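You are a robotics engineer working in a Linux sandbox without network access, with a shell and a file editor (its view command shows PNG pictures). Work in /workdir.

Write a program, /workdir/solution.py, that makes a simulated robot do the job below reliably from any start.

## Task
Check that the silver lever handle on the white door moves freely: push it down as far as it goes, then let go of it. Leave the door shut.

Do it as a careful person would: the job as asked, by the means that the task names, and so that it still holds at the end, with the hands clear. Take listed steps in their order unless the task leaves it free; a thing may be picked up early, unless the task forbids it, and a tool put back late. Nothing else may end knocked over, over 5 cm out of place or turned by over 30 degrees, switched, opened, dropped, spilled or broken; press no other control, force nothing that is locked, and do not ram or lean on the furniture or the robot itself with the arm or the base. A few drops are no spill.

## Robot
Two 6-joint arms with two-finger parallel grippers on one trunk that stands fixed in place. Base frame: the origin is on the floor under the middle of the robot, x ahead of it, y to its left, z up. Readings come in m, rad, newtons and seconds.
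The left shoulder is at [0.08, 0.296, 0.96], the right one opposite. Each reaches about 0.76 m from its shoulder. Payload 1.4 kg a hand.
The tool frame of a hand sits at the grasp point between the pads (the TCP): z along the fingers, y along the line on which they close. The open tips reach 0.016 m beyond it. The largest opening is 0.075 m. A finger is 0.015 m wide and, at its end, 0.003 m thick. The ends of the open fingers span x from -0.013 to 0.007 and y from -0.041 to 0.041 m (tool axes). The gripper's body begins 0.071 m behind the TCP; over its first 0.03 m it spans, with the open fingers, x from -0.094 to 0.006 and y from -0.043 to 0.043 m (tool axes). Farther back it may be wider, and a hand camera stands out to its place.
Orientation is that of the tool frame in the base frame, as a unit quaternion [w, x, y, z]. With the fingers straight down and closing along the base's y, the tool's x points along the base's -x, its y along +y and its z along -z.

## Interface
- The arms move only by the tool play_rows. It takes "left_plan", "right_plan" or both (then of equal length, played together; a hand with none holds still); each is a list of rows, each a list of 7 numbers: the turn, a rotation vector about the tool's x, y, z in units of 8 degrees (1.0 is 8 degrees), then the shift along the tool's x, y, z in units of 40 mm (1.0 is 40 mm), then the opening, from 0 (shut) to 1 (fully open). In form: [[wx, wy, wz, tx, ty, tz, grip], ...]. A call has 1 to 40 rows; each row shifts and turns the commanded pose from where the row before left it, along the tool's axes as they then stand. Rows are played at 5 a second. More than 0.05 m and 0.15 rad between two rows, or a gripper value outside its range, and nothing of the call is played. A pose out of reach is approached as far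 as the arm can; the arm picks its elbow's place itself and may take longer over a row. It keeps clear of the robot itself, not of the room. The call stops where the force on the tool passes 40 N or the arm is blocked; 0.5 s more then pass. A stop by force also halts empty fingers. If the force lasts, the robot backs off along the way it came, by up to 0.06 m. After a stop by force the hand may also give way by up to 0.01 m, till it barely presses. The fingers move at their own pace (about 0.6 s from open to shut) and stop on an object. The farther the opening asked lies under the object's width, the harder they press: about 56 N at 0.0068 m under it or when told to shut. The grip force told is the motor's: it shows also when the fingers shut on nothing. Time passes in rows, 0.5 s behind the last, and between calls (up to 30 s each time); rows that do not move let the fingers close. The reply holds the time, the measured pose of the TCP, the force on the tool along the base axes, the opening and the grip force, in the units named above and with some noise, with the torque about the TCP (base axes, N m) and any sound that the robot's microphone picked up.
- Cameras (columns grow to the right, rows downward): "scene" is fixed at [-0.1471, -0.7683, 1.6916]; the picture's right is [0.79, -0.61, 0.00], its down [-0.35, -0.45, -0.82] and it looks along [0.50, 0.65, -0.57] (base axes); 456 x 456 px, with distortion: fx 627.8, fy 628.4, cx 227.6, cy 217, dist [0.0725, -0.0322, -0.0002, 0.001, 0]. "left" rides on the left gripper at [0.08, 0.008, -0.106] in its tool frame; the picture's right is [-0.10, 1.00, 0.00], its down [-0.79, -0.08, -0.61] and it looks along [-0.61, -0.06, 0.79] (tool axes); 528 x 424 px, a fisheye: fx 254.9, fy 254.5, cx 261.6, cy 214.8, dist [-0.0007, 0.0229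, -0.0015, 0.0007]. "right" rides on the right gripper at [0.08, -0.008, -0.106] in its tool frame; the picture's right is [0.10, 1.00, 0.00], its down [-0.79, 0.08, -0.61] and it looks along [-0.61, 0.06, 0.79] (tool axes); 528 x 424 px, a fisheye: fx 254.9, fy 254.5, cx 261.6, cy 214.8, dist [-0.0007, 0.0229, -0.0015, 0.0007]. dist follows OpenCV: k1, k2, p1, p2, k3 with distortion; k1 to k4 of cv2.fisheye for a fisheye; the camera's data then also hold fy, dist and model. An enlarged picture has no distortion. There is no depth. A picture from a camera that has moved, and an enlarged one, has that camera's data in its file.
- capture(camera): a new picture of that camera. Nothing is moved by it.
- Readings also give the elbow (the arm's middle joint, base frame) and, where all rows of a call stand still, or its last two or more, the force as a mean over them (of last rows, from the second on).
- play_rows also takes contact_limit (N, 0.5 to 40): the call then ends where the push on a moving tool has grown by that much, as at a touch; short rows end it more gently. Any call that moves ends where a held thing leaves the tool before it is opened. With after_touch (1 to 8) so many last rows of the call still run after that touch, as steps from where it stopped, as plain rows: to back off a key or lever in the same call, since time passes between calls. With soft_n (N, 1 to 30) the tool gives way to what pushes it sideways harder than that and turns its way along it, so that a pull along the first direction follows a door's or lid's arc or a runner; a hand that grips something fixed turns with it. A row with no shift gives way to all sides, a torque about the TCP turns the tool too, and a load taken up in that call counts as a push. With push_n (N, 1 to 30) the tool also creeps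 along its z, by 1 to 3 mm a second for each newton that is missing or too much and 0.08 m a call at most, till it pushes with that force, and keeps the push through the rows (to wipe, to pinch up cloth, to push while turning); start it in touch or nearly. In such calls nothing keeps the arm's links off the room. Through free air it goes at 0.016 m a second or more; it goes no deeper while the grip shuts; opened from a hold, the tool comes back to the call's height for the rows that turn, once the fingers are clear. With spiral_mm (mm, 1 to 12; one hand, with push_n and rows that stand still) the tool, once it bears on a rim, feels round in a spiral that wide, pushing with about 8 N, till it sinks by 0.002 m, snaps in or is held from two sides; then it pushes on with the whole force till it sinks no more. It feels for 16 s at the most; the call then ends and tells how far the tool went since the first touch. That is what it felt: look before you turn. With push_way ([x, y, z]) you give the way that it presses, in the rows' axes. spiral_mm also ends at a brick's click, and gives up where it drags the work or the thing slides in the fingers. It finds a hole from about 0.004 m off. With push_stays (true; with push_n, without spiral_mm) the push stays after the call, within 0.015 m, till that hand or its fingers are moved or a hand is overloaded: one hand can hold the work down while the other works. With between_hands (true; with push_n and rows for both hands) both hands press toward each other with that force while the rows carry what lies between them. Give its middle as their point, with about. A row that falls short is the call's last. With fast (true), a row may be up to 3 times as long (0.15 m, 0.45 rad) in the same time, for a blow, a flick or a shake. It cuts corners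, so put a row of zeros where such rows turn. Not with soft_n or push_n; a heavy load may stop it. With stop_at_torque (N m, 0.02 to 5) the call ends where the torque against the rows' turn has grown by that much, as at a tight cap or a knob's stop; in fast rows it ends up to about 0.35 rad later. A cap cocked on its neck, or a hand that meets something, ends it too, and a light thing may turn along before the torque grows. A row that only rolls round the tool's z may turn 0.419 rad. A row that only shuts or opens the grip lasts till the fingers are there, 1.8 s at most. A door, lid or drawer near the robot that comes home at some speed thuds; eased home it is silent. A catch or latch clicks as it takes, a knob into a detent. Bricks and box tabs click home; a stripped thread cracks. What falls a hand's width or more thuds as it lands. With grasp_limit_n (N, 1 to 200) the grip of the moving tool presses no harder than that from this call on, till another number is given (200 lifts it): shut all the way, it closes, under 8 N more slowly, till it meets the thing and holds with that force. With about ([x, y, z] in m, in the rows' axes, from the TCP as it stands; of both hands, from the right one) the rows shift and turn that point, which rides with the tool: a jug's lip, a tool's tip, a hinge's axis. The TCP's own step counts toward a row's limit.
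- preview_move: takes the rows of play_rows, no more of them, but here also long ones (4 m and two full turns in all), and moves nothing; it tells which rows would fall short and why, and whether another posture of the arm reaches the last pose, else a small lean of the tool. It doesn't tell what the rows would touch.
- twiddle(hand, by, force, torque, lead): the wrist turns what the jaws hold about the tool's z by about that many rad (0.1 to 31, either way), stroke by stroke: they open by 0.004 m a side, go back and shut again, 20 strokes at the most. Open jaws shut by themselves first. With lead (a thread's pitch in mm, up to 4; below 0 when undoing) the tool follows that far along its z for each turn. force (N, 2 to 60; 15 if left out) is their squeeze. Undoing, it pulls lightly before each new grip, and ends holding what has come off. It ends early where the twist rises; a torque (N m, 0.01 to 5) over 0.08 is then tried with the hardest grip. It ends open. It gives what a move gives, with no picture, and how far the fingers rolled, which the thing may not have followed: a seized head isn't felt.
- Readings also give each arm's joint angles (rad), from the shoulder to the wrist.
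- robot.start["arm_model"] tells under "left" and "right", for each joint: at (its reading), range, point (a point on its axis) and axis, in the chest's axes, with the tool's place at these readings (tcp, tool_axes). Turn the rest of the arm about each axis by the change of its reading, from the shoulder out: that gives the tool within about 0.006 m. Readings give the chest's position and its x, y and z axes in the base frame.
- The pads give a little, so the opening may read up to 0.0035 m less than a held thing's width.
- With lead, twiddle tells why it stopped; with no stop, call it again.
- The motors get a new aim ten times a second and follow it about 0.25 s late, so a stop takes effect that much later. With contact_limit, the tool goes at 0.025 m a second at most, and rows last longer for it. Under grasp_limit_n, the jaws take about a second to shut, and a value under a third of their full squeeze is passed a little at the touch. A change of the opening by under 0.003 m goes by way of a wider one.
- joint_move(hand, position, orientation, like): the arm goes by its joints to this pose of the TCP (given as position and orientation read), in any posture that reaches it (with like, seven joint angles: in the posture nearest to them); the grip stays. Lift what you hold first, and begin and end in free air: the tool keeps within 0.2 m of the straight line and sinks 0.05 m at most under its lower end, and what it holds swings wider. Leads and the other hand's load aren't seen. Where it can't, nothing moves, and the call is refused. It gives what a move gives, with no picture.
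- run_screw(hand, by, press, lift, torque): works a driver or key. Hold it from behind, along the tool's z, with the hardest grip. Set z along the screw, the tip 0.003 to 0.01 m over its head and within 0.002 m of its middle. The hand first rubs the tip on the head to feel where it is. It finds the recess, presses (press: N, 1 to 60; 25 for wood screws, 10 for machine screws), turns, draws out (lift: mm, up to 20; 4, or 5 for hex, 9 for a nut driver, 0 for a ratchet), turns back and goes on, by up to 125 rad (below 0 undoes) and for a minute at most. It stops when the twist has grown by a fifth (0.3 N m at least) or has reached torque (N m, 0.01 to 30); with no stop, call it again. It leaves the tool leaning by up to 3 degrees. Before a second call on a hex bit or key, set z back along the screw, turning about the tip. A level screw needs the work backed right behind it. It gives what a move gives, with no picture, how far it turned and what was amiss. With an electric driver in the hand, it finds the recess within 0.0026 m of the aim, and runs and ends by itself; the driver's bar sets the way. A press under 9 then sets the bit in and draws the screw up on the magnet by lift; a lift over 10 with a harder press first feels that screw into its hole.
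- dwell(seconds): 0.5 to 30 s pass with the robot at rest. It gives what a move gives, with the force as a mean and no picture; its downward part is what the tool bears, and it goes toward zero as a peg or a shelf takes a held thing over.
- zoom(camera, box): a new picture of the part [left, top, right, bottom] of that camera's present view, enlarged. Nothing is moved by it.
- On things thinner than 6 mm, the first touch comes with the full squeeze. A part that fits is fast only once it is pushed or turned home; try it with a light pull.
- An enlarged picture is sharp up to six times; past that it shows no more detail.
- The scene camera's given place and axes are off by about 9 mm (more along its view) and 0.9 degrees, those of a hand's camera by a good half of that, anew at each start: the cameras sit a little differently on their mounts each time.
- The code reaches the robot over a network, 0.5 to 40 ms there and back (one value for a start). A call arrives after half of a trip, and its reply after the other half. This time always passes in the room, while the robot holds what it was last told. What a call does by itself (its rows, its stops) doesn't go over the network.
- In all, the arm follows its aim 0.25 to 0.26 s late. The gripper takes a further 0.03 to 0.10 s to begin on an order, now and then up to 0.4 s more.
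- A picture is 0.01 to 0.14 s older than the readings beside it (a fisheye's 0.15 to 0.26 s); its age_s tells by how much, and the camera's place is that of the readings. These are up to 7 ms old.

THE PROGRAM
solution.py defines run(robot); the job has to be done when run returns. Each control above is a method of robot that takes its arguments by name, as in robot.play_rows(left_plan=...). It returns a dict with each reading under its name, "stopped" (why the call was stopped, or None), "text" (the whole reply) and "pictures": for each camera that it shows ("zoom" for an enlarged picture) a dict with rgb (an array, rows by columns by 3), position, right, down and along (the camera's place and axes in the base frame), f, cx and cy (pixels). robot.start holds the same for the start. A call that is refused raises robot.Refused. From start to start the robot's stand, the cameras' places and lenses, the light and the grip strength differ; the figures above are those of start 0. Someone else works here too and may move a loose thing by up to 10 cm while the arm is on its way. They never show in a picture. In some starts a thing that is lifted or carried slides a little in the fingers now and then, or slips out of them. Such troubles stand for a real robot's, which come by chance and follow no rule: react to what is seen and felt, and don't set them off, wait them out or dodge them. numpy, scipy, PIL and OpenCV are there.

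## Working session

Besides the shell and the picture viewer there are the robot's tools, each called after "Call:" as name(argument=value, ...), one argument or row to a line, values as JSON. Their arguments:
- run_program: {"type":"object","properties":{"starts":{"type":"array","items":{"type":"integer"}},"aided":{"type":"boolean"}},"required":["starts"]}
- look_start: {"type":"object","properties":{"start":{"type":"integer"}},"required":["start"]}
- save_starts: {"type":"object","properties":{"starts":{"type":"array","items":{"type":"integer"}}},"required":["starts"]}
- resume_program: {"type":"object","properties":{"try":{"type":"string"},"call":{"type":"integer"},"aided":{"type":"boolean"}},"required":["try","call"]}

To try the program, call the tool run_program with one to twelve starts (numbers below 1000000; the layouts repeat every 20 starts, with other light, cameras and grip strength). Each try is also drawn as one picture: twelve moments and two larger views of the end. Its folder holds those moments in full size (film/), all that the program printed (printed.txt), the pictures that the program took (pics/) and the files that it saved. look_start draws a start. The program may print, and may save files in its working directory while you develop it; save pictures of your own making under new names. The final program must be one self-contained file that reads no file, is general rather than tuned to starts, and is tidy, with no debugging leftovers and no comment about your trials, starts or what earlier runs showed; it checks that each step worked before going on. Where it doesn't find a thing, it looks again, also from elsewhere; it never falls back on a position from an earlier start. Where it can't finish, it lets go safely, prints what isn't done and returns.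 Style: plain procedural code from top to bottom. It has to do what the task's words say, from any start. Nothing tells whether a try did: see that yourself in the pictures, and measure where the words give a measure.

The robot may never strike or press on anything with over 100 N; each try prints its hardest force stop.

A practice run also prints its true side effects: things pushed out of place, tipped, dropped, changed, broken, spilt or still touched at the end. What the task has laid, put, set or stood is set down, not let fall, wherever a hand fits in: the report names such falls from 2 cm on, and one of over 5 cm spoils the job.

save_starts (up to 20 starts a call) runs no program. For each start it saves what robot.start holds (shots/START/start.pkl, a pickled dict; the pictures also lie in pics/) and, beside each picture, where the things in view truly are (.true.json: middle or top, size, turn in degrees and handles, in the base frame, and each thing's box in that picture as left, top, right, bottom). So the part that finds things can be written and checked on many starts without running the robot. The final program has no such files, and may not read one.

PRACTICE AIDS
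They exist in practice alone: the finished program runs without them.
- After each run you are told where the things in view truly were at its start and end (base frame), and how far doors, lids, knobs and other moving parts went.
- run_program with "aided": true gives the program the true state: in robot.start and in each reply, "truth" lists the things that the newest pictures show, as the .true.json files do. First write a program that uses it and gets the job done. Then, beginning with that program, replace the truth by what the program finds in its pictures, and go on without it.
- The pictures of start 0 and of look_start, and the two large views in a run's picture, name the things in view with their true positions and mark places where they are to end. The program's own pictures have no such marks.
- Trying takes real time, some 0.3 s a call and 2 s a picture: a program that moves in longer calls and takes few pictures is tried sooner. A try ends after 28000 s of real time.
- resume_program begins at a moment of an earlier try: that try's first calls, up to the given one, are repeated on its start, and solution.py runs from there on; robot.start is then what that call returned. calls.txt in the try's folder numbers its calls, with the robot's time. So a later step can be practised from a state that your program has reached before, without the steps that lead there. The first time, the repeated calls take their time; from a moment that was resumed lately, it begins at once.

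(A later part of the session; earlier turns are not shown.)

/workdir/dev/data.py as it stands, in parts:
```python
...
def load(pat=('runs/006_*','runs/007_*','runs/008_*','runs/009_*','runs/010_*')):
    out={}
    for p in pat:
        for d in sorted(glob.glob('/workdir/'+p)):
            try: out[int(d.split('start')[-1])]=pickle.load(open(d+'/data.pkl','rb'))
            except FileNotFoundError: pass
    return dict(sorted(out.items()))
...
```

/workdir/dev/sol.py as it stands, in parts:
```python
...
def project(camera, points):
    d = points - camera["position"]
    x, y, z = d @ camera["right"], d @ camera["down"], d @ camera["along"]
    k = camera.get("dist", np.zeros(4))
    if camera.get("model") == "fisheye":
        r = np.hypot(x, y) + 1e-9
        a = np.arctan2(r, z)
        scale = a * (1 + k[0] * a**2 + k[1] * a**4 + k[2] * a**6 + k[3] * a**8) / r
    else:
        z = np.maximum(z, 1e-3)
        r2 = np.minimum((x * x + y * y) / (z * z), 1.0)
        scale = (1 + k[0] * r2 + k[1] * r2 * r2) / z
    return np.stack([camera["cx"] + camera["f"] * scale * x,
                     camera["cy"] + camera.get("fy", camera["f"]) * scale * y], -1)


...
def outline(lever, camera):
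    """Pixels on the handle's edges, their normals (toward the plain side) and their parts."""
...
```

```bash
cd /workdir; grep -vE "^(fit)" runs/013_start12/log.txt | cut -c1-200; for s in 9 23; do echo; grep -E "^(arc|touch|STOP|TEXT)" runs/013_start$s/log.txt | tail -n +6| cut -c1-220; done; for s in 11 16 22; do echo; grep -E "^(arc|touch|STOP|TEXT)" runs/013_start$s/log.txt | tail -n 14| cut -c1-220; done
```

```text
move 9.8 [0.5522, -0.0276, 0.9819] aim [0.5536, -0.0254, 0.981] [-3.1, -2.1, 1.3] J [0.387, 0.564, 0.0, 2.094, -1.229, 1.176, 0.058] true=-0.0 door=0.0
move 13.6 [0.6568, 0.047, 1.0108] aim [0.6581, 0.0494, 1.0055] [-5.3, -2.9, 0.6] J [0.449, 0.873, 0.0, 1.347, -0.757, 1.246, 0.024] true=-0.0 door=0.0
move 16.5 [0.6443, 0.0845, 1.0452] aim [0.6429, 0.0851, 1.0596] [-0.4, -1.2, -2.1] J [0.522, 0.84, 0.0, 1.222, -0.559, 1.318, 0.009] true=-0.0 door=0.0
move 19.6 [0.6866, 0.1274, 1.0424] aim [0.6851, 0.1277, 1.0596] [11.4, 7.2, -0.2] J [0.55, 1.227, 0.0, 0.485, -0.192, 1.347, 0.007] true=-0.0 door=0.0
move 21.3 [0.6836, 0.1267, 1.047] aim [0.6851, 0.1277, 1.0436] [-5.4, -4.0, -1.0] J [0.552, 1.175, 0.0, 0.604, -0.291, 1.349, 0.007] true=-0.0 door=0.0
move 22.6 [0.6837, 0.1257, 1.0472] aim [0.6851, 0.1277, 1.0356] [-4.9, -2.6, 0.1] J [0.55, 1.168, 0.0, 0.627, -0.318, 1.349, 0.007] true=-0.0 door=0.0
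move 23.9 [0.6835, 0.1262, 1.0422] aim [0.6851, 0.1277, 1.0276] [-2.8, -2.1, 1.5] J [0.55, 1.166, 0.0, 0.654, -0.351, 1.349, 0.007] true=-0.0 door=0.0
move 25.2 [0.6843, 0.1264, 1.0301] aim [0.6851, 0.1277, 1.0196] [-0.3, 0.9, 1.0] J [0.55, 1.176, 0.0, 0.674, -0.374, 1.349, 0.007] true=-0.0 door=0.0
move 26.5 [0.6842, 0.1268, 1.0229] aim [0.6851, 0.1277, 1.0116] [-1.0, -0.7, 1.9] J [0.552, 1.183, 0.0, 0.691, -0.4, 1.349, 0.007] true=-0.0 door=0.0
move 27.8 [0.6843, 0.1268, 1.0222] aim [0.6851, 0.1277, 1.0036] [-2.4, -2.7, 1.8] J [0.552, 1.182, 0.0, 0.71, -0.435, 1.349, 0.007] true=-0.0 door=-0.0
move 29.1 [0.6845, 0.1279, 1.0212] aim [0.6851, 0.1277, 0.9956] [-4.7, -3.4, 2.6] J [0.552, 1.19, 0.0, 0.714, -0.466, 1.349, 0.007] true=0.5 door=-0.0
touch dz=-6.4 lead=25.1 place [-94.6   6.6  50.3] true 0.5
arc +7 cmd=50.0(50.7) a=0.4 r=92.6 dep=51.1 lead=31.2 lag=31.2 Fn=2.8 Fz=2.5 true=1.3 door=-0.0 J3=0.73
arc +7 cmd=50.0(50.8) a=2.6 r=92.4 dep=50.6 lead=34.0 lag=34.1 Fn=0.5 Fz=3.7 true=3.6 door=0.0 J3=0.74
arc +7 cmd=50.0(51.1) a=3.6 r=92.6 dep=50.5 lead=38.8 lag=38.9 Fn=1.1 Fz=3.6 true=4.4 door=-0.0 J3=0.75
arc +7 cmd=50.0(51.3) a=6.9 r=91.8 dep=49.8 lead=39.7 lag=39.9 Fn=2.5 Fz=3.5 true=7.9 door=-0.0 J3=0.75
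arc +7 cmd=50.0(51.8) a=9.9 r=91.6 dep=50.2 lead=41.0 lag=41.2 Fn=0.6 Fz=2.8 true=10.6 door=0.0 J3=0.77
arc +7 cmd=50.0(52.2) a=13.3 r=91.6 dep=49.5 lead=41.6 lag=41.9 Fn=3.4 Fz=3.5 true=14.0 door=0.0 J3=0.77
arc +7 cmd=50.0(52.6) a=16.9 r=91.4 dep=49.4 lead=41.8 lag=42.2 Fn=3.8 Fz=3.8 true=17.6 door=-0.0 J3=0.77
arc +7 cmd=50.0(53.0) a=19.2 r=91.5 dep=49.5 lead=44.2 lag=44.6 Fn=1.8 Fz=2.9 true=19.6 door=-0.0 J3=0.78
arc +7 cmd=50.0(53.5) a=21.7 r=91.4 dep=49.1 lead=46.3 lag=46.7 Fn=4.1 Fz=3.7 true=22.0 door=-0.0 J3=0.78
arc +7 cmd=50.0(53.9) a=25.5 r=91.4 dep=48.4 lead=46.2 lag=46.8 Fn=4.9 Fz=3.1 true=25.5 door=-0.0 J3=0.78
arc +7 cmd=50.0(54.4) a=29.8 r=91.1 dep=48.2 lead=45.3 lag=46.0 Fn=8.5 Fz=3.6 true=29.5 door=-0.0 J3=0.77
arc +7 cmd=50.0(54.9) a=32.2 r=91.4 dep=48.0 lead=47.5 lag=48.2 Fn=8.1 Fz=3.1 true=31.7 door=-0.0 J3=0.77
arc +7 cmd=50.0(55.4) a=34.1 r=91.7 dep=48.1 lead=50.5 lag=51.2 Fn=6.5 Fz=3.0 true=33.3 door=-0.0 J3=0.77
arc +7 cmd=50.0(56.0) a=37.8 r=91.7 dep=48.0 lead=50.8 lag=51.7 Fn=5.3 Fz=4.4 true=36.9 door=-0.0 J3=0.76
arc +7 cmd=50.0(56.6) a=41.1 r=91.7 dep=47.6 lead=51.5 lag=52.5 Fn=7.9 Fz=3.4 true=40.0 door=-0.0 J3=0.74
arc +7 cmd=50.0(57.1) a=41.4 r=91.8 dep=47.1 lead=57.3 lag=58.2 Fn=8.6 Fz=5.2 true=40.0 door=-0.0 J3=0.73
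arc +7 cmd=50.0(57.9) a=41.4 r=91.9 dep=47.0 lead=63.4 lag=64.4 Fn=7.7 Fz=5.2 true=40.0 door=-0.0 J3=0.72
arc +7 cmd=50.0(58.6) a=41.7 r=91.8 dep=46.2 lead=69.1 lag=70.3 Fn=10.4 Fz=4.1 true=40.0 door=-0.0 J3=0.70
arc -12 cmd=49.4(56.5) a=41.4 r=92.0 dep=46.6 lead=56.8 lag=57.7 Fn=3.8 Fz=3.0 true=40.0 door=-0.0 J3=0.71
arc -12 cmd=48.1(53.5) a=41.1 r=91.9 dep=46.0 lead=44.5 lag=45.2 Fn=1.4 Fz=0.7 true=40.0 door=-0.0 J3=0.72
arc -12 cmd=47.1(51.0) a=40.1 r=91.8 dep=44.9 lead=33.3 lag=33.9 Fn=-15.3 Fz=-1.8 true=39.9 door=-0.0 J3=0.72
arc -12 cmd=46.1(48.6) a=35.9 r=92.3 dep=43.7 lead=27.2 lag=27.7 Fn=1.2 Fz=0.6 true=35.2 door=-0.0 J3=0.72
arc -12 cmd=45.1(46.7) a=30.3 r=92.6 dep=43.4 lead=23.5 lag=23.9 Fn=-1.2 Fz=0.2 true=30.1 door=-0.0 J3=0.72
arc -12 cmd=44.1(45.2) a=26.3 r=92.4 dep=42.3 lead=17.2 lag=17.8 Fn=-0.2 Fz=0.3 true=26.6 door=-0.0 J3=0.70
arc -12 cmd=43.1(43.5) a=20.8 r=93.3 dep=41.8 lead=13.7 lag=14.2 Fn=-0.6 Fz=0.5 true=21.4 door=-0.0 J3=0.69
arc -12 cmd=42.1(42.2) a=15.1 r=94.1 dep=41.3 lead=10.6 lag=10.9 Fn=-0.5 Fz=-0.4 true=16.0 door=-0.0 J3=0.67
arc -12 cmd=41.1(41.0) a=10.0 r=95.5 dep=39.3 lead=6.9 lag=7.3 Fn=-7.6 Fz=-1.1 true=11.2 door=-0.0 J3=0.60
arc -12 cmd=40.1(39.9) a=3.6 r=96.7 dep=37.6 lead=5.9 lag=6.4 Fn=-10.2 Fz=0.1 true=4.8 door=-0.0 J3=0.52
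move 74.5 [0.6884, 0.1337, 1.0321] aim [0.687, 0.1316, 1.0518] [9.5, 6.2, -0.3] J [0.559, 1.281, 0.0, 0.426, -0.197, 1.36, -0.007] true=-0.0 door=0.0
TEXT heard: thud
move 76.8 [0.6259, 0.0728, 1.0653] aim [0.6307, 0.0748, 1.0518] [-10.0, -4.2, -0.7] J [0.524, 0.733, 0.0, 1.382, -0.665, 1.328, -0.005] true=-0.0 door=0.0
move 78.7 [0.6535, 0.0504, 1.0114] aim [0.6566, 0.0507, 1.0144] [-6.9, -2.9, 0.6] J [0.461, 0.852, 0.0, 1.347, -0.702, 1.265, 0.002] true=-0.0 door=0.0
move 82.3 [0.6018, -0.0246, 0.9878] aim [0.5991, -0.0258, 0.9967] [3.5, 1.7, -0.9] J [0.361, 0.639, 0.0, 1.843, -0.983, 1.168, 0.01] true=-0.0 door=0.0
move 87.2 [0.3923, -0.296, 0.885] aim [0.3946, -0.2975, 0.8852] [-4.4, -0.3, -1.3] J [0.005, 0.459, 0.0, 1.641, 1.052, 1.555, -0.007] true=-0.0 door=0.0

arc +7 cmd=50.0(51.0) a=10.5 r=92.4 dep=49.0 lead=37.9 lag=38.1 Fn=1.3 Fz=3.2 true=10.5 door=-0.0 J3=1.50
arc +7 cmd=50.0(51.3) a=13.6 r=92.5 dep=48.9 lead=39.4 lag=39.6 Fn=2.7 Fz=3.6 true=13.1 door=-0.0 J3=1.50
arc +7 cmd=50.0(51.6) a=17.2 r=92.5 dep=48.7 lead=39.9 lag=40.2 Fn=2.0 Fz=4.4 true=16.8 door=-0.0 J3=1.50
arc +7 cmd=50.0(51.8) a=20.7 r=92.6 dep=48.1 lead=40.8 lag=41.1 Fn=1.3 Fz=2.4 true=20.2 door=-0.0 J3=1.51
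arc +7 cmd=50.0(52.1) a=23.9 r=92.5 dep=48.2 lead=41.9 lag=42.2 Fn=4.4 Fz=3.9 true=23.1 door=-0.0 J3=1.51
arc +7 cmd=50.0(52.5) a=26.1 r=92.7 dep=48.0 lead=44.8 lag=45.1 Fn=4.3 Fz=4.0 true=25.0 door=-0.0 J3=1.51
arc +7 cmd=50.0(52.8) a=29.6 r=92.8 dep=48.2 lead=45.6 lag=45.9 Fn=5.1 Fz=3.9 true=28.4 door=-0.0 J3=1.51
arc +7 cmd=50.0(53.1) a=33.4 r=93.0 dep=48.1 lead=46.0 lag=46.4 Fn=4.7 Fz=4.1 true=32.0 door=-0.0 J3=1.51
arc +7 cmd=50.0(53.5) a=37.3 r=92.9 dep=48.1 lead=46.1 lag=46.6 Fn=4.8 Fz=4.4 true=35.6 door=-0.0 J3=1.51
arc +7 cmd=50.0(53.9) a=41.4 r=93.1 dep=47.9 lead=46.1 lag=46.6 Fn=6.2 Fz=3.8 true=39.6 door=-0.0 J3=1.50
arc +7 cmd=50.0(54.3) a=42.3 r=93.5 dep=47.7 lead=51.2 lag=51.6 Fn=9.3 Fz=4.1 true=40.0 door=-0.0 J3=1.50
arc +7 cmd=50.1(54.9) a=42.5 r=93.4 dep=48.0 lead=57.5 lag=57.9 Fn=5.8 Fz=5.1 true=40.0 door=-0.0 J3=1.50
arc +7 cmd=50.1(55.5) a=42.8 r=93.3 dep=47.8 lead=63.7 lag=64.2 Fn=9.8 Fz=5.2 true=40.0 door=-0.0 J3=1.49
arc -12 cmd=49.3(53.7) a=42.3 r=93.7 dep=47.7 lead=52.2 lag=52.5 Fn=3.7 Fz=2.0 true=40.0 door=-0.0 J3=1.49
arc -12 cmd=48.3(51.7) a=42.0 r=93.8 dep=47.4 lead=40.3 lag=40.5 Fn=6.0 Fz=0.1 true=40.0 door=-0.0 J3=1.50
arc -12 cmd=47.3(49.6) a=41.6 r=94.1 dep=47.2 lead=28.6 lag=28.8 Fn=6.0 Fz=-1.8 true=40.0 door=-0.0 J3=1.50
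arc -12 cmd=46.3(47.7) a=39.5 r=95.2 dep=47.0 lead=20.2 lag=20.2 Fn=5.0 Fz=-0.4 true=37.7 door=-0.0 J3=1.50
arc -12 cmd=45.3(45.9) a=36.2 r=96.8 dep=46.4 lead=13.9 lag=14.0 Fn=12.0 Fz=-1.0 true=34.4 door=-0.0 J3=1.50
arc -12 cmd=45.2(45.4) a=31.7 r=98.1 dep=46.1 lead=10.1 lag=10.2 Fn=9.8 Fz=-0.5 true=29.9 door=-0.0 J3=1.50
arc -12 cmd=44.5(44.4) a=26.6 r=98.9 dep=45.9 lead=7.3 lag=7.7 Fn=8.1 Fz=-1.1 true=25.0 door=-0.0 J3=1.50
arc -12 cmd=43.5(43.2) a=22.1 r=99.4 dep=45.6 lead=3.8 lag=5.0 Fn=11.5 Fz=-1.8 true=20.6 door=-0.0 J3=1.49
arc -12 cmd=43.2(42.9) a=12.9 r=99.6 dep=42.3 lead=8.1 lag=8.1 Fn=1.0 Fz=-1.0 true=12.2 door=-0.0 J3=1.46
arc -12 cmd=42.2(42.1) a=8.9 r=99.4 dep=42.1 lead=3.9 lag=4.6 Fn=0.8 Fz=-0.7 true=8.6 door=-0.0 J3=1.45
arc -12 cmd=41.2(41.0) a=3.3 r=100.6 dep=40.8 lead=2.6 lag=3.7 Fn=-1.2 Fz=-1.0 true=3.3 door=-0.0 J3=1.43
TEXT heard: thud

arc +7 cmd=50.0(51.2) a=12.4 r=91.5 dep=49.8 lead=37.8 lag=38.1 Fn=2.1 Fz=3.8 true=12.3 door=-0.0 J3=1.49
arc +7 cmd=50.0(51.5) a=14.8 r=91.5 dep=49.4 lead=40.1 lag=40.3 Fn=4.7 Fz=4.3 true=14.5 door=-0.0 J3=1.50
arc +7 cmd=50.0(51.7) a=17.8 r=91.4 dep=49.1 lead=41.4 lag=41.7 Fn=4.0 Fz=4.3 true=17.4 door=-0.0 J3=1.50
arc +7 cmd=50.0(52.0) a=20.7 r=91.6 dep=49.0 lead=42.8 lag=43.1 Fn=2.7 Fz=3.1 true=20.2 door=-0.0 J3=1.50
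arc +7 cmd=50.0(52.3) a=23.5 r=91.6 dep=48.9 lead=44.4 lag=44.8 Fn=1.6 Fz=4.7 true=22.8 door=-0.0 J3=1.50
arc +7 cmd=50.0(52.6) a=27.2 r=91.5 dep=48.8 lead=44.6 lag=45.1 Fn=5.3 Fz=4.5 true=26.3 door=-0.0 J3=1.50
arc +7 cmd=50.0(53.0) a=31.3 r=91.7 dep=48.7 lead=44.0 lag=44.5 Fn=5.5 Fz=4.0 true=30.6 door=-0.0 J3=1.50
arc +7 cmd=50.0(53.3) a=34.2 r=91.8 dep=48.4 lead=45.6 lag=46.1 Fn=6.4 Fz=3.0 true=33.0 door=-0.0 J3=1.50
arc +7 cmd=50.0(53.7) a=37.1 r=92.3 dep=48.5 lead=47.3 lag=47.7 Fn=12.8 Fz=4.5 true=35.6 door=-0.0 J3=1.50
arc +7 cmd=51.2(55.2) a=39.5 r=91.9 dep=48.7 lead=49.5 lag=50.1 Fn=3.1 Fz=4.8 true=38.0 door=0.0 J3=1.50
arc +7 cmd=51.2(55.7) a=41.7 r=91.9 dep=49.0 lead=52.2 lag=52.7 Fn=2.9 Fz=4.1 true=40.0 door=0.1 J3=1.50
arc +7 cmd=51.2(56.2) a=42.1 r=92.0 dep=48.5 lead=57.8 lag=58.4 Fn=4.2 Fz=3.9 true=40.0 door=0.0 J3=1.49
arc +7 cmd=51.2(56.7) a=42.4 r=91.9 dep=47.9 lead=63.5 lag=64.2 Fn=4.5 Fz=4.2 true=40.0 door=-0.0 J3=1.49
arc +7 cmd=51.2(57.2) a=42.6 r=91.7 dep=47.7 lead=69.3 lag=70.1 Fn=5.2 Fz=5.7 true=40.0 door=-0.0 J3=1.48
STOP stopped in row 6 (right hand): the arm was blocked (hand on something outside); the commanded pose is now the measured one
arc -12 cmd=50.2(48.1) a=28.8 r=94.0 dep=48.1 lead=0.0 lag=0.0 Fn=1.8 Fz=0.3 true=27.7 door=-0.0 J3=1.48
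arc -12 cmd=48.7(48.0) a=23.2 r=95.5 dep=43.0 lead=-2.7 lag=6.3 Fn=3.3 Fz=-0.7 true=22.9 door=-0.0 J3=1.46
arc -12 cmd=47.7(47.0) a=19.2 r=95.5 dep=42.4 lead=-8.1 lag=9.6 Fn=2.4 Fz=0.0 true=19.4 door=-0.0 J3=1.44
arc -12 cmd=46.7(45.9) a=15.5 r=95.9 dep=41.7 lead=-13.9 lag=14.6 Fn=6.7 Fz=-0.2 true=15.7 door=-0.0 J3=1.42
arc -12 cmd=45.7(44.8) a=11.4 r=96.3 dep=40.1 lead=-18.8 lag=19.5 Fn=7.7 Fz=-0.3 true=12.0 door=-0.0 J3=1.40
arc -12 cmd=44.7(43.8) a=5.1 r=96.1 dep=37.9 lead=-20.1 lag=21.5 Fn=0.8 Fz=-1.6 true=6.1 door=-0.0 J3=1.37
TEXT heard: thud
arc -12 cmd=43.7(43.1) a=-1.7 r=94.7 dep=35.0 lead=-21.2 lag=23.4 Fn=3.7 Fz=-1.5 true=-0.0 door=-0.0 J3=1.32

arc +7 cmd=50.1(56.2) a=41.2 r=92.9 dep=53.4 lead=51.5 lag=51.6 Fn=12.8 Fz=4.3 true=40.0 door=-0.0 J3=1.62
arc +7 cmd=51.3(58.1) a=41.5 r=92.9 dep=54.0 lead=57.5 lag=57.6 Fn=9.5 Fz=4.9 true=40.0 door=-0.0 J3=1.62
arc -12 cmd=50.4(55.7) a=40.6 r=93.3 dep=53.1 lead=46.6 lag=46.7 Fn=6.8 Fz=1.6 true=40.0 door=-0.0 J3=1.62
arc -12 cmd=49.4(53.4) a=40.1 r=93.5 dep=52.7 lead=35.0 lag=35.0 Fn=11.4 Fz=-0.6 true=40.0 door=-0.0 J3=1.62
arc -12 cmd=49.1(51.7) a=39.5 r=93.4 dep=51.3 lead=23.6 lag=23.6 Fn=6.6 Fz=-1.6 true=40.0 door=-0.0 J3=1.63
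arc -12 cmd=48.1(49.4) a=38.0 r=94.7 dep=49.8 lead=13.8 lag=13.8 Fn=4.9 Fz=-0.3 true=38.5 door=-0.0 J3=1.63
arc -12 cmd=47.1(47.3) a=35.2 r=97.0 dep=48.1 lead=6.8 lag=7.0 Fn=4.1 Fz=-1.1 true=36.0 door=-0.0 J3=1.63
arc -12 cmd=46.1(45.6) a=31.4 r=99.1 dep=46.8 lead=2.1 lag=3.2 Fn=7.3 Fz=-1.2 true=32.7 door=-0.0 J3=1.63
arc -12 cmd=45.1(44.3) a=26.6 r=100.0 dep=46.0 lead=-0.7 lag=2.9 Fn=8.3 Fz=-0.7 true=27.7 door=-0.0 J3=1.62
arc -12 cmd=44.1(43.2) a=15.4 r=99.9 dep=42.4 lead=7.2 lag=7.3 Fn=1.6 Fz=-1.6 true=16.3 door=-0.0 J3=1.59
arc -12 cmd=43.1(42.9) a=9.8 r=100.3 dep=41.8 lead=5.7 lag=6.4 Fn=1.3 Fz=-0.9 true=10.5 door=-0.0 J3=1.58
arc -12 cmd=42.1(41.9) a=6.1 r=100.4 dep=40.9 lead=1.2 lag=3.7 Fn=0.7 Fz=-0.6 true=7.0 door=-0.0 J3=1.56
arc -12 cmd=41.1(40.8) a=1.6 r=101.2 dep=39.2 lead=-1.8 lag=4.2 Fn=1.2 Fz=-1.2 true=2.5 door=-0.0 J3=1.53
TEXT heard: thud

arc +7 cmd=50.2(58.5) a=41.0 r=91.4 dep=49.9 lead=66.8 lag=67.4 Fn=9.8 Fz=5.4 true=40.0 door=-0.0 J3=0.97
arc +7 cmd=50.4(59.5) a=40.9 r=91.2 dep=49.6 lead=73.0 lag=73.7 Fn=11.2 Fz=5.0 true=40.0 door=-0.0 J3=0.96
arc -12 cmd=50.1(57.6) a=40.2 r=91.5 dep=49.3 lead=61.1 lag=61.7 Fn=-1.8 Fz=0.9 true=40.0 door=-0.0 J3=0.96
arc -12 cmd=49.1(55.0) a=40.0 r=91.4 dep=48.9 lead=48.5 lag=49.0 Fn=-4.6 Fz=1.3 true=40.0 door=-0.0 J3=0.97
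arc -12 cmd=48.1(52.5) a=39.7 r=91.4 dep=48.2 lead=36.0 lag=36.4 Fn=-5.3 Fz=-0.2 true=39.9 door=-0.0 J3=0.98
arc -12 cmd=47.1(50.0) a=36.7 r=91.2 dep=47.5 lead=27.8 lag=28.1 Fn=-4.0 Fz=-0.1 true=36.9 door=-0.0 J3=0.99
arc -12 cmd=46.1(47.9) a=31.9 r=91.8 dep=46.4 lead=22.6 lag=23.0 Fn=1.1 Fz=-0.1 true=32.2 door=-0.0 J3=0.99
arc -12 cmd=45.1(46.1) a=26.8 r=92.5 dep=44.7 lead=18.2 lag=18.5 Fn=1.5 Fz=-0.4 true=27.3 door=-0.0 J3=0.98
arc -12 cmd=44.1(44.6) a=20.2 r=93.1 dep=45.2 lead=16.3 lag=16.7 Fn=-2.7 Fz=0.0 true=20.8 door=-0.0 J3=0.98
arc -12 cmd=42.6(42.9) a=15.5 r=94.1 dep=43.4 lead=11.6 lag=11.9 Fn=1.2 Fz=-0.7 true=16.5 door=-0.0 J3=0.95
arc -12 cmd=41.6(41.6) a=10.0 r=94.8 dep=41.7 lead=8.5 lag=8.8 Fn=-2.5 Fz=-0.5 true=11.4 door=-0.0 J3=0.92
arc -12 cmd=40.6(40.5) a=5.7 r=96.8 dep=40.6 lead=3.9 lag=3.9 Fn=1.6 Fz=-0.7 true=6.9 door=0.0 J3=0.89
arc -12 cmd=39.6(39.4) a=2.0 r=98.1 dep=40.3 lead=-1.2 lag=1.8 Fn=0.8 Fz=-0.6 true=3.1 door=0.0 J3=0.86
TEXT heard: thud

arc -12 cmd=49.6(56.1) a=46.2 r=93.6 dep=47.7 lead=48.5 lag=49.2 Fn=4.0 Fz=0.8 true=40.0 door=-0.0 J3=1.41
arc -12 cmd=48.5(53.5) a=45.8 r=93.8 dep=47.4 lead=36.8 lag=37.3 Fn=3.7 Fz=-0.1 true=40.0 door=-0.0 J3=1.42
arc -12 cmd=47.5(50.8) a=45.7 r=95.0 dep=47.1 lead=24.9 lag=25.2 Fn=8.1 Fz=0.3 true=40.0 door=-0.0 J3=1.42
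arc -12 cmd=46.5(48.2) a=44.4 r=96.0 dep=46.3 lead=15.3 lag=15.4 Fn=3.6 Fz=-1.2 true=39.0 door=-0.0 J3=1.43
arc -12 cmd=45.5(46.0) a=41.7 r=98.2 dep=45.5 lead=8.6 lag=8.8 Fn=2.0 Fz=0.2 true=36.3 door=-0.0 J3=1.43
arc -12 cmd=44.5(44.1) a=38.2 r=100.2 dep=44.8 lead=3.7 lag=5.1 Fn=-0.8 Fz=-1.2 true=33.2 door=-0.0 J3=1.43
arc -12 cmd=43.5(42.6) a=34.5 r=102.2 dep=43.9 lead=-0.4 lag=5.2 Fn=8.7 Fz=-0.7 true=30.1 door=-0.0 J3=1.43
arc -12 cmd=42.5(41.3) a=30.7 r=103.4 dep=43.7 lead=-3.9 lag=7.4 Fn=12.0 Fz=-1.0 true=26.9 door=-0.0 J3=1.43
arc -12 cmd=42.4(41.0) a=26.4 r=104.3 dep=43.6 lead=-6.4 lag=9.3 Fn=9.8 Fz=-0.9 true=23.0 door=-0.0 J3=1.43
arc -12 cmd=41.7(40.2) a=14.9 r=103.1 dep=39.0 lead=2.9 lag=3.3 Fn=0.7 Fz=-1.2 true=12.9 door=-0.0 J3=1.39
arc -12 cmd=40.7(40.2) a=9.0 r=102.5 dep=38.3 lead=2.5 lag=5.2 Fn=0.5 Fz=-1.0 true=7.5 door=-0.0 J3=1.36
arc -12 cmd=39.7(39.3) a=5.1 r=102.3 dep=37.5 lead=-1.1 lag=5.3 Fn=1.5 Fz=-2.1 true=4.3 door=-0.0 J3=1.34
TEXT heard: thud
arc -12 cmd=38.7(38.3) a=0.2 r=102.3 dep=36.6 lead=-3.1 lag=5.4 Fn=-1.1 Fz=0.3 true=0.0 door=-0.0 J3=1.31
```

```bash
cd /workdir; cat dev/t3.py; nproc; grep -h "^fit" runs/01[23]_*/log.txt | awk '{print $2,$3}' | sort | uniq -c | awk '{printf "%s %s x%s; ", $2,$3,$1}'; echo; for d in runs/01[23]_*; do grep "^fit" $d/log.txt | tail -2 | sed 's/.*ang=\([-0-9.]*\).* d \(\[[^]]*\]\).*/\1 \2/' | tr '\n' ' '; echo $d; done
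```

```text
import pickle,json,sys,time,numpy as np
from sol import *
from multiprocessing import Pool
cv2.setNumThreads(1)
def one(i):
    d=pickle.load(open(f'../shots/{i}/start.pkl','rb')); pic=d['pictures']['scene']
    L=json.load(open(f'../shots/{i}/pics/000_scene.true.json'))['things'][0]
    t0=time.time(); c=search(pic); dt=time.time()-t0
    out=f'{i} {dt:.1f}s'
    for l in c:
        e=np.linalg.norm(project(pic,l['at'])-project(pic,np.array(L['pivot'])))
        q,m=fit(pic,l,DOUBT_SCENE)
        out+=f" | {'OK ' if e<25 and l['side']==-1 else 'no '}q={q:.2f}"
        if l is c[0]: out+=' e=%.0f,%.0f yaw=%.0f,%.0f'%(1e3*np.linalg.norm(l['at']-L['pivot']),1e3*np.linalg.norm(m['at']-L['pivot']),np.degrees(np.arctan2(-l['axes'][1,2],-l['axes'][0,2])),np.degrees(np.arctan2(-m['axes'][1,2],-m['axes'][0,2])))
    return out
with Pool(2) as p:
    for o in p.imap(one,range(int(sys.argv[1]),int(sys.argv[2]))): print(o,flush=True)
2
fisheye q=0.62 x1; fisheye q=0.64 x1; fisheye q=0.65 x1; fisheye q=0.66 x2; fisheye q=0.67 x4; fisheye q=0.68 x2; fisheye q=0.69 x4; fisheye q=0.72 x4; fisheye q=0.73 x2; fisheye q=0.74 x1; fisheye q=0.75 x5; fisheye q=0.76 x5; fisheye q=0.77 x4; fisheye q=0.78 x5; fisheye q=0.79 x4; fisheye q=0.80 x7; fisheye q=0.81 x3; fisheye q=0.82 x2; fisheye q=0.83 x3; radial q=0.38 x2; radial q=0.58 x2; radial q=0.65 x1; radial q=0.66 x2; radial q=0.68 x2; radial q=0.69 x2; radial q=0.72 x2; radial q=0.75 x2; zoom q=0.65 x2; zoom q=0.69 x2; zoom q=0.71 x2; zoom q=0.72 x4; zoom q=0.73 x1; zoom q=0.74 x2; zoom q=0.75 x10; zoom q=0.76 x1; zoom q=0.77 x4; zoom q=0.78 x6; zoom q=0.79 x6; zoom q=0.80 x9; zoom q=0.81 x9; zoom q=0.82 x5; zoom q=0.83 x2; zoom q=0.84 x8; zoom q=0.85 x2; 
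0.2 [ 3.7 -1.3  1.2] 0.3 [ 3.4 -1.3  1.6] runs/012_start11
0.8 [ 3.4 -0.2  2.4] 0.4 [ 3.1 -0.1  1.9] runs/012_start12
0.5 [ 3.7 -0.3  1.3] 0.5 [ 3.3 -0.3  1.5] runs/012_start16
0.5 [ 3.3 -0.6  1. ] 0.3 [ 2.9 -0.4  0.7] runs/012_start20
0.6 [ 4.6 -0.3  1.6] 0.4 [ 4.2 -0.3  1.6] runs/012_start21
0.7 [ 3.5 -0.5  2.5] 0.3 [3.1 0.1 1.8] runs/012_start22
0.3 [ 2.  -0.3  2.7] 0.2 [ 1.7 -0.1  2.6] runs/012_start23
0.4 [3.8 0.9 0.3] 0.6 [3.5 0.1 2.4] runs/012_start24
0.1 [ 2.8 -0.1  0.7] 0.5 [ 2.5 -0.1  1.7] runs/012_start9
0.7 [ 3.2 -1.1  2. ] 0.3 [ 2.7 -0.9  1.6] runs/013_start11
0.7 [ 6.1 29.4 -7.6] 0.4 [ 3.6  9.6 -1.4] runs/013_start12
0.1 [3.4 0.  0.2] 0.5 [ 3.2 -0.2  1.2] runs/013_start16
0.6 [3.1 0.3 2.2] 0.6 [2.8 0.5 2. ] runs/013_start22
0.5 [ 1.6 -0.1  2.8] 0.4 [ 1.5 -0.2  2.9] runs/013_start23
0.2 [ 2.7 -0.5  1.4] 0.2 [ 2.4 -0.3  1.5] runs/013_start9
```

```bash
cd /workdir; grep "^fit" runs/013_start12/log.txt; cat > dev/showfit.py <<'E'
import sys,pickle,numpy as np,cv2
sys.path.insert(0,'/workdir/dev')
from sol import *
F=pickle.load(open(f'/workdir/runs/{sys.argv[1]}/fits.pkl','rb'))
ims=[]
for i in map(int,sys.argv[2:]):
    pic,g,d,q,l=F[i]
    im=np.ascontiguousarray(pic['rgb'][...,::-1]); k=640/max(im.shape[:2])
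    im=cv2.resize(im,None,fx=k,fy=k,interpolation=cv2.INTER_CUBIC)
    for L,c in ((g,(255,0,0)),(l,(0,0,255))):
        for p in outline(L,pic)[0]: cv2.circle(im,tuple(((p+.5)*k).round().astype(int)),1,c,-1)
    cv2.putText(im,'%d q=%.2f age=%s'%(i,q,pic.get('age_s')),(5,20),0,0.6,(0,255,0),2)
    o=np.zeros((640,640,3),np.uint8); o[:im.shape[0],:im.shape[1]]=im; ims.append(o)
    print(i,pic['position'],pic['along'])
while len(ims)%2: ims.append(ims[0]*0)
cv2.imwrite('/workdir/dev/o.png',np.vstack([np.hstack(ims[i:i+2]) for i in range(0,len(ims),2)]))
E
python3 dev/showfit.py 013_start12 4 5 -2 -1; cd dev; timeout 560 python3 t3.py 0 60
```

```text
fit radial q=0.66 ang=-0.0 at [0.7409 0.0914 1.015 ] d [ 3.8 17.4 25.3] rot [ 0.   4.2 -0.7] side -1
fit zoom q=0.72 ang=-0.0 at [0.744  0.0957 1.011 ] d [ 3.  13.3 20.5] rot [-0.3  4.6 -0.5] side -1
fit fisheye q=0.69 ang=0.0 at [0.7907 0.0926 0.9998] d [ 34.1  -9.4 -32.4] rot [-2.8 -1.4  0.6] side -1
fit zoom q=0.80 ang=-0.0 at [0.7897 0.0927 1.0001] d [ 33.4  -9.3 -31.6] rot [-2.9 -1.4  0.7] side -1
fit fisheye q=0.79 ang=0.0 at [0.7884 0.0941 1.009 ] d [-1.7  8.8  0.5] rot [-0.3 -0.1  0.2] side -1
fit zoom q=0.82 ang=0.0 at [0.7882 0.0943 1.0091] d [-1.9  8.7  0.6] rot [-0.2  0.1  0.4] side -1
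fit fisheye q=0.73 ang=38.6 at [0.7887 0.0971 1.0114] d [-1.3  1.1 -2.7] rot [2.7 0.4 0.5] side -1
fit zoom q=0.72 ang=38.9 at [0.7888 0.0976 1.0111] d [-1.7  1.  -3.1] rot [1.9 0.1 0.7] side -1
fit fisheye q=0.75 ang=0.7 at [0.7967 0.0958 1.0399] d [ 6.1 29.4 -7.6] rot [2.8 0.2 0.5] side -1
fit zoom q=0.80 ang=0.4 at [0.7917 0.0933 1.0191] d [ 3.6  9.6 -1.4] rot [0.8 0.3 0.2] side -1
4 [ 0.5943 -0.0271  0.9225] [0.4707 0.5535 0.687 ]
5 [ 0.5943 -0.0271  0.9225] [0.4707 0.5535 0.6871]
-2 [ 0.5891 -0.0259  0.9263] [0.4873 0.5694 0.6621]
-1 [ 0.589  -0.0259  0.9262] [0.4876 0.5694 0.6618]
0 5.2s | OK q=0.59 e=38,13 yaw=42,45 | no q=0.43 | no q=0.36 | no q=0.37
1 3.1s | OK q=0.71 e=30,27 yaw=43,45 | no q=0.41 | no q=0.33 | no q=0.25
2 2.6s | OK q=0.51 e=124,33 yaw=41,46 | no q=0.26 | no q=0.27 | no q=0.36
3 3.1s | OK q=0.59 e=31,19 yaw=41,45 | no q=0.27 | no q=0.26 | no q=0.22
4 3.1s | OK q=0.45 e=28,15 yaw=40,45 | no q=0.37 | no q=0.34 | no q=0.22
5 3.1s | OK q=0.57 e=37,16 yaw=38,45 | no q=0.42 | no q=0.29 | no q=0.34
6 2.4s | OK q=0.72 e=25,18 yaw=41,44 | no q=0.47 | no q=0.37 | no q=0.29
7 4.5s | OK q=0.43 e=6,14 yaw=42,44 | no q=0.36 | no q=0.49 | no q=0.31
8 3.0s | OK q=0.52 e=22,21 yaw=44,44 | no q=0.42 | no q=0.30 | no q=0.36
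9 2.5s | OK q=0.69 e=34,26 yaw=40,45 | no q=0.45 | no q=0.31 | no q=0.39
10 2.3s | OK q=0.61 e=28,20 yaw=40,45 | no q=0.29 | no q=0.37 | no q=0.28
11 2.0s | OK q=0.68 e=68,17 yaw=38,45 | no q=0.32 | no q=0.31 | no q=0.25
12 3.7s | OK q=0.65 e=34,21 yaw=41,45 | no q=0.39 | no q=0.35 | no q=0.36
13 3.9s | OK q=0.56 e=183,25 yaw=37,45 | no q=0.24 | no q=0.30 | no q=0.22
14 3.5s | OK q=0.49 e=12,6 yaw=43,45 | no q=0.32 | no q=0.30 | no q=0.39
15 3.1s | OK q=0.70 e=31,13 yaw=39,45 | no q=0.49 | no q=0.35 | no q=0.35
16 3.1s | OK q=0.38 e=21,15 yaw=60,47 | no q=0.42 | no q=0.36 | no q=0.30
17 3.2s | OK q=0.56 e=32,8 yaw=40,45 | no q=0.38 | no q=0.38 | no q=0.27
18 3.3s | OK q=0.57 e=23,20 yaw=40,46 | no q=0.42 | no q=0.31 | no q=0.31
19 3.2s | OK q=0.64 e=35,35 yaw=42,43 | no q=0.40 | no q=0.35 | no q=0.37
20 4.1s | OK q=0.65 e=29,18 yaw=42,45 | no q=0.43 | no q=0.38 | no q=0.33
21 3.0s | OK q=0.59 e=30,17 yaw=40,45 | no q=0.46 | no q=0.36 | no q=0.23
22 3.5s | OK q=0.72 e=38,18 yaw=39,45 | no q=0.47 | no q=0.22 | no q=0.38
23 2.8s | OK q=0.76 e=35,20 yaw=41,45 | no q=0.49 | no q=0.46 | no q=0.32
24 3.1s | OK q=0.57 e=24,19 yaw=43,45 | no q=0.38 | no q=0.26 | no q=0.24
25 3.3s | OK q=0.58 e=38,20 yaw=41,45 | no q=0.41 | no q=0.35 | no q=0.27
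26 3.3s | OK q=0.65 e=28,18 yaw=41,46 | no q=0.42 | no q=0.39 | no q=0.34
27 3.0s | OK q=0.55 e=40,35 yaw=41,45 | no q=0.27 | no q=0.41 | no q=0.28
28 3.4s | OK q=0.64 e=18,16 yaw=43,45 | no q=0.34 | no q=0.37 | no q=0.32
29 2.7s | OK q=0.61 e=42,24 yaw=42,45 | no q=0.46 | no q=0.46 | no q=0.35
30 3.0s | OK q=0.67 e=10,10 yaw=44,44 | no q=0.45 | no q=0.36 | no q=0.40
31 2.6s | OK q=0.66 e=36,29 yaw=39,45 | no q=0.40 | no q=0.16 | no q=0.33
32 2.8s | OK q=0.61 e=7,10 yaw=43,45 | no q=0.30 | no q=0.22 | no q=0.33
33 4.0s | OK q=0.47 e=34,40 yaw=40,45 | no q=0.30 | no q=0.34 | no q=0.23
34 2.9s | OK q=0.56 e=46,31 yaw=43,46 | no q=0.38 | no q=0.40 | no q=0.40
35 1.7s | OK q=0.74 e=23,12 yaw=44,45 | no q=0.16 | no q=0.24 | no q=0.26
36 2.8s | OK q=0.59 e=113,8 yaw=40,45 | no q=0.38 | no q=0.37 | no q=0.20
37 1.9s | OK q=0.65 e=34,33 yaw=39,44 | no q=0.44 | no q=0.32 | no q=0.30
38 3.0s | OK q=0.60 e=39,16 yaw=44,44 | no q=0.42 | no q=0.38 | no q=0.33
39 3.0s | OK q=0.68 e=32,11 yaw=40,45 | no q=0.43 | no q=0.36 | no q=0.36
40 2.5s | OK q=0.58 e=44,11 yaw=41,45 | no q=0.39 | no q=0.28 | no q=0.27
41 3.2s | OK q=0.61 e=18,21 yaw=44,44 | no q=0.43 | no q=0.27 | no q=0.19
42 3.1s | OK q=0.69 e=16,13 yaw=44,45 | no q=0.36 | no q=0.41 | no q=0.26
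43 3.0s | OK q=0.65 e=35,31 yaw=41,46 | no q=0.41 | no q=0.32 | no q=0.29
44 3.0s | OK q=0.62 e=30,20 yaw=39,45 | no q=0.39 | no q=0.28 | no q=0.30
45 3.1s | OK q=0.64 e=34,24 yaw=41,45 | no q=0.39 | no q=0.26 | no q=0.27
46 2.7s | OK q=0.60 e=32,16 yaw=42,45 | no q=0.41 | no q=0.33 | no q=0.36
47 2.2s | OK q=0.56 e=111,25 yaw=36,45 | no q=0.27 | no q=0.09 | no q=0.53
48 4.0s | OK q=0.56 e=82,37 yaw=39,45 | no q=0.40 | no q=0.29 | no q=0.29
49 2.6s | OK q=0.65 e=35,8 yaw=41,45 | no q=0.47 | no q=0.51 | no q=0.30
50 3.0s | OK q=0.67 e=57,40 yaw=43,44 | no q=0.40 | no q=0.45 | no q=0.39
51 2.9s | OK q=0.53 e=115,19 yaw=40,45 | no q=0.25 | no q=0.29 | no q=0.21
52 3.5s | OK q=0.62 e=49,24 yaw=44,45 | no q=0.40 | no q=0.29 | no q=0.37
53 3.1s | OK q=0.72 e=20,23 yaw=43,44 | no q=0.48 | no q=0.47 | no q=0.34
54 3.5s | OK q=0.54 e=33,17 yaw=40,44 | no q=0.32 | no q=0.15 | no q=0.27
55 3.2s | OK q=0.58 e=19,28 yaw=43,44 | no q=0.48 | no q=0.39 | no q=0.32
56 2.9s | OK q=0.51 e=28,19 yaw=40,46 | no q=0.29 | no q=0.24 | no q=0.32
57 3.0s | OK q=0.68 e=45,34 yaw=39,44 | no q=0.43 | no q=0.35 | no q=0.21
58 4.4s | OK q=0.41 e=32,19 yaw=40,46 | no q=0.25 | no q=0.19 | no q=0.28
59 2.5s | OK q=0.55 e=115,21 yaw=40,46 | no q=0.31 | no q=0.27 | no q=0.25
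```

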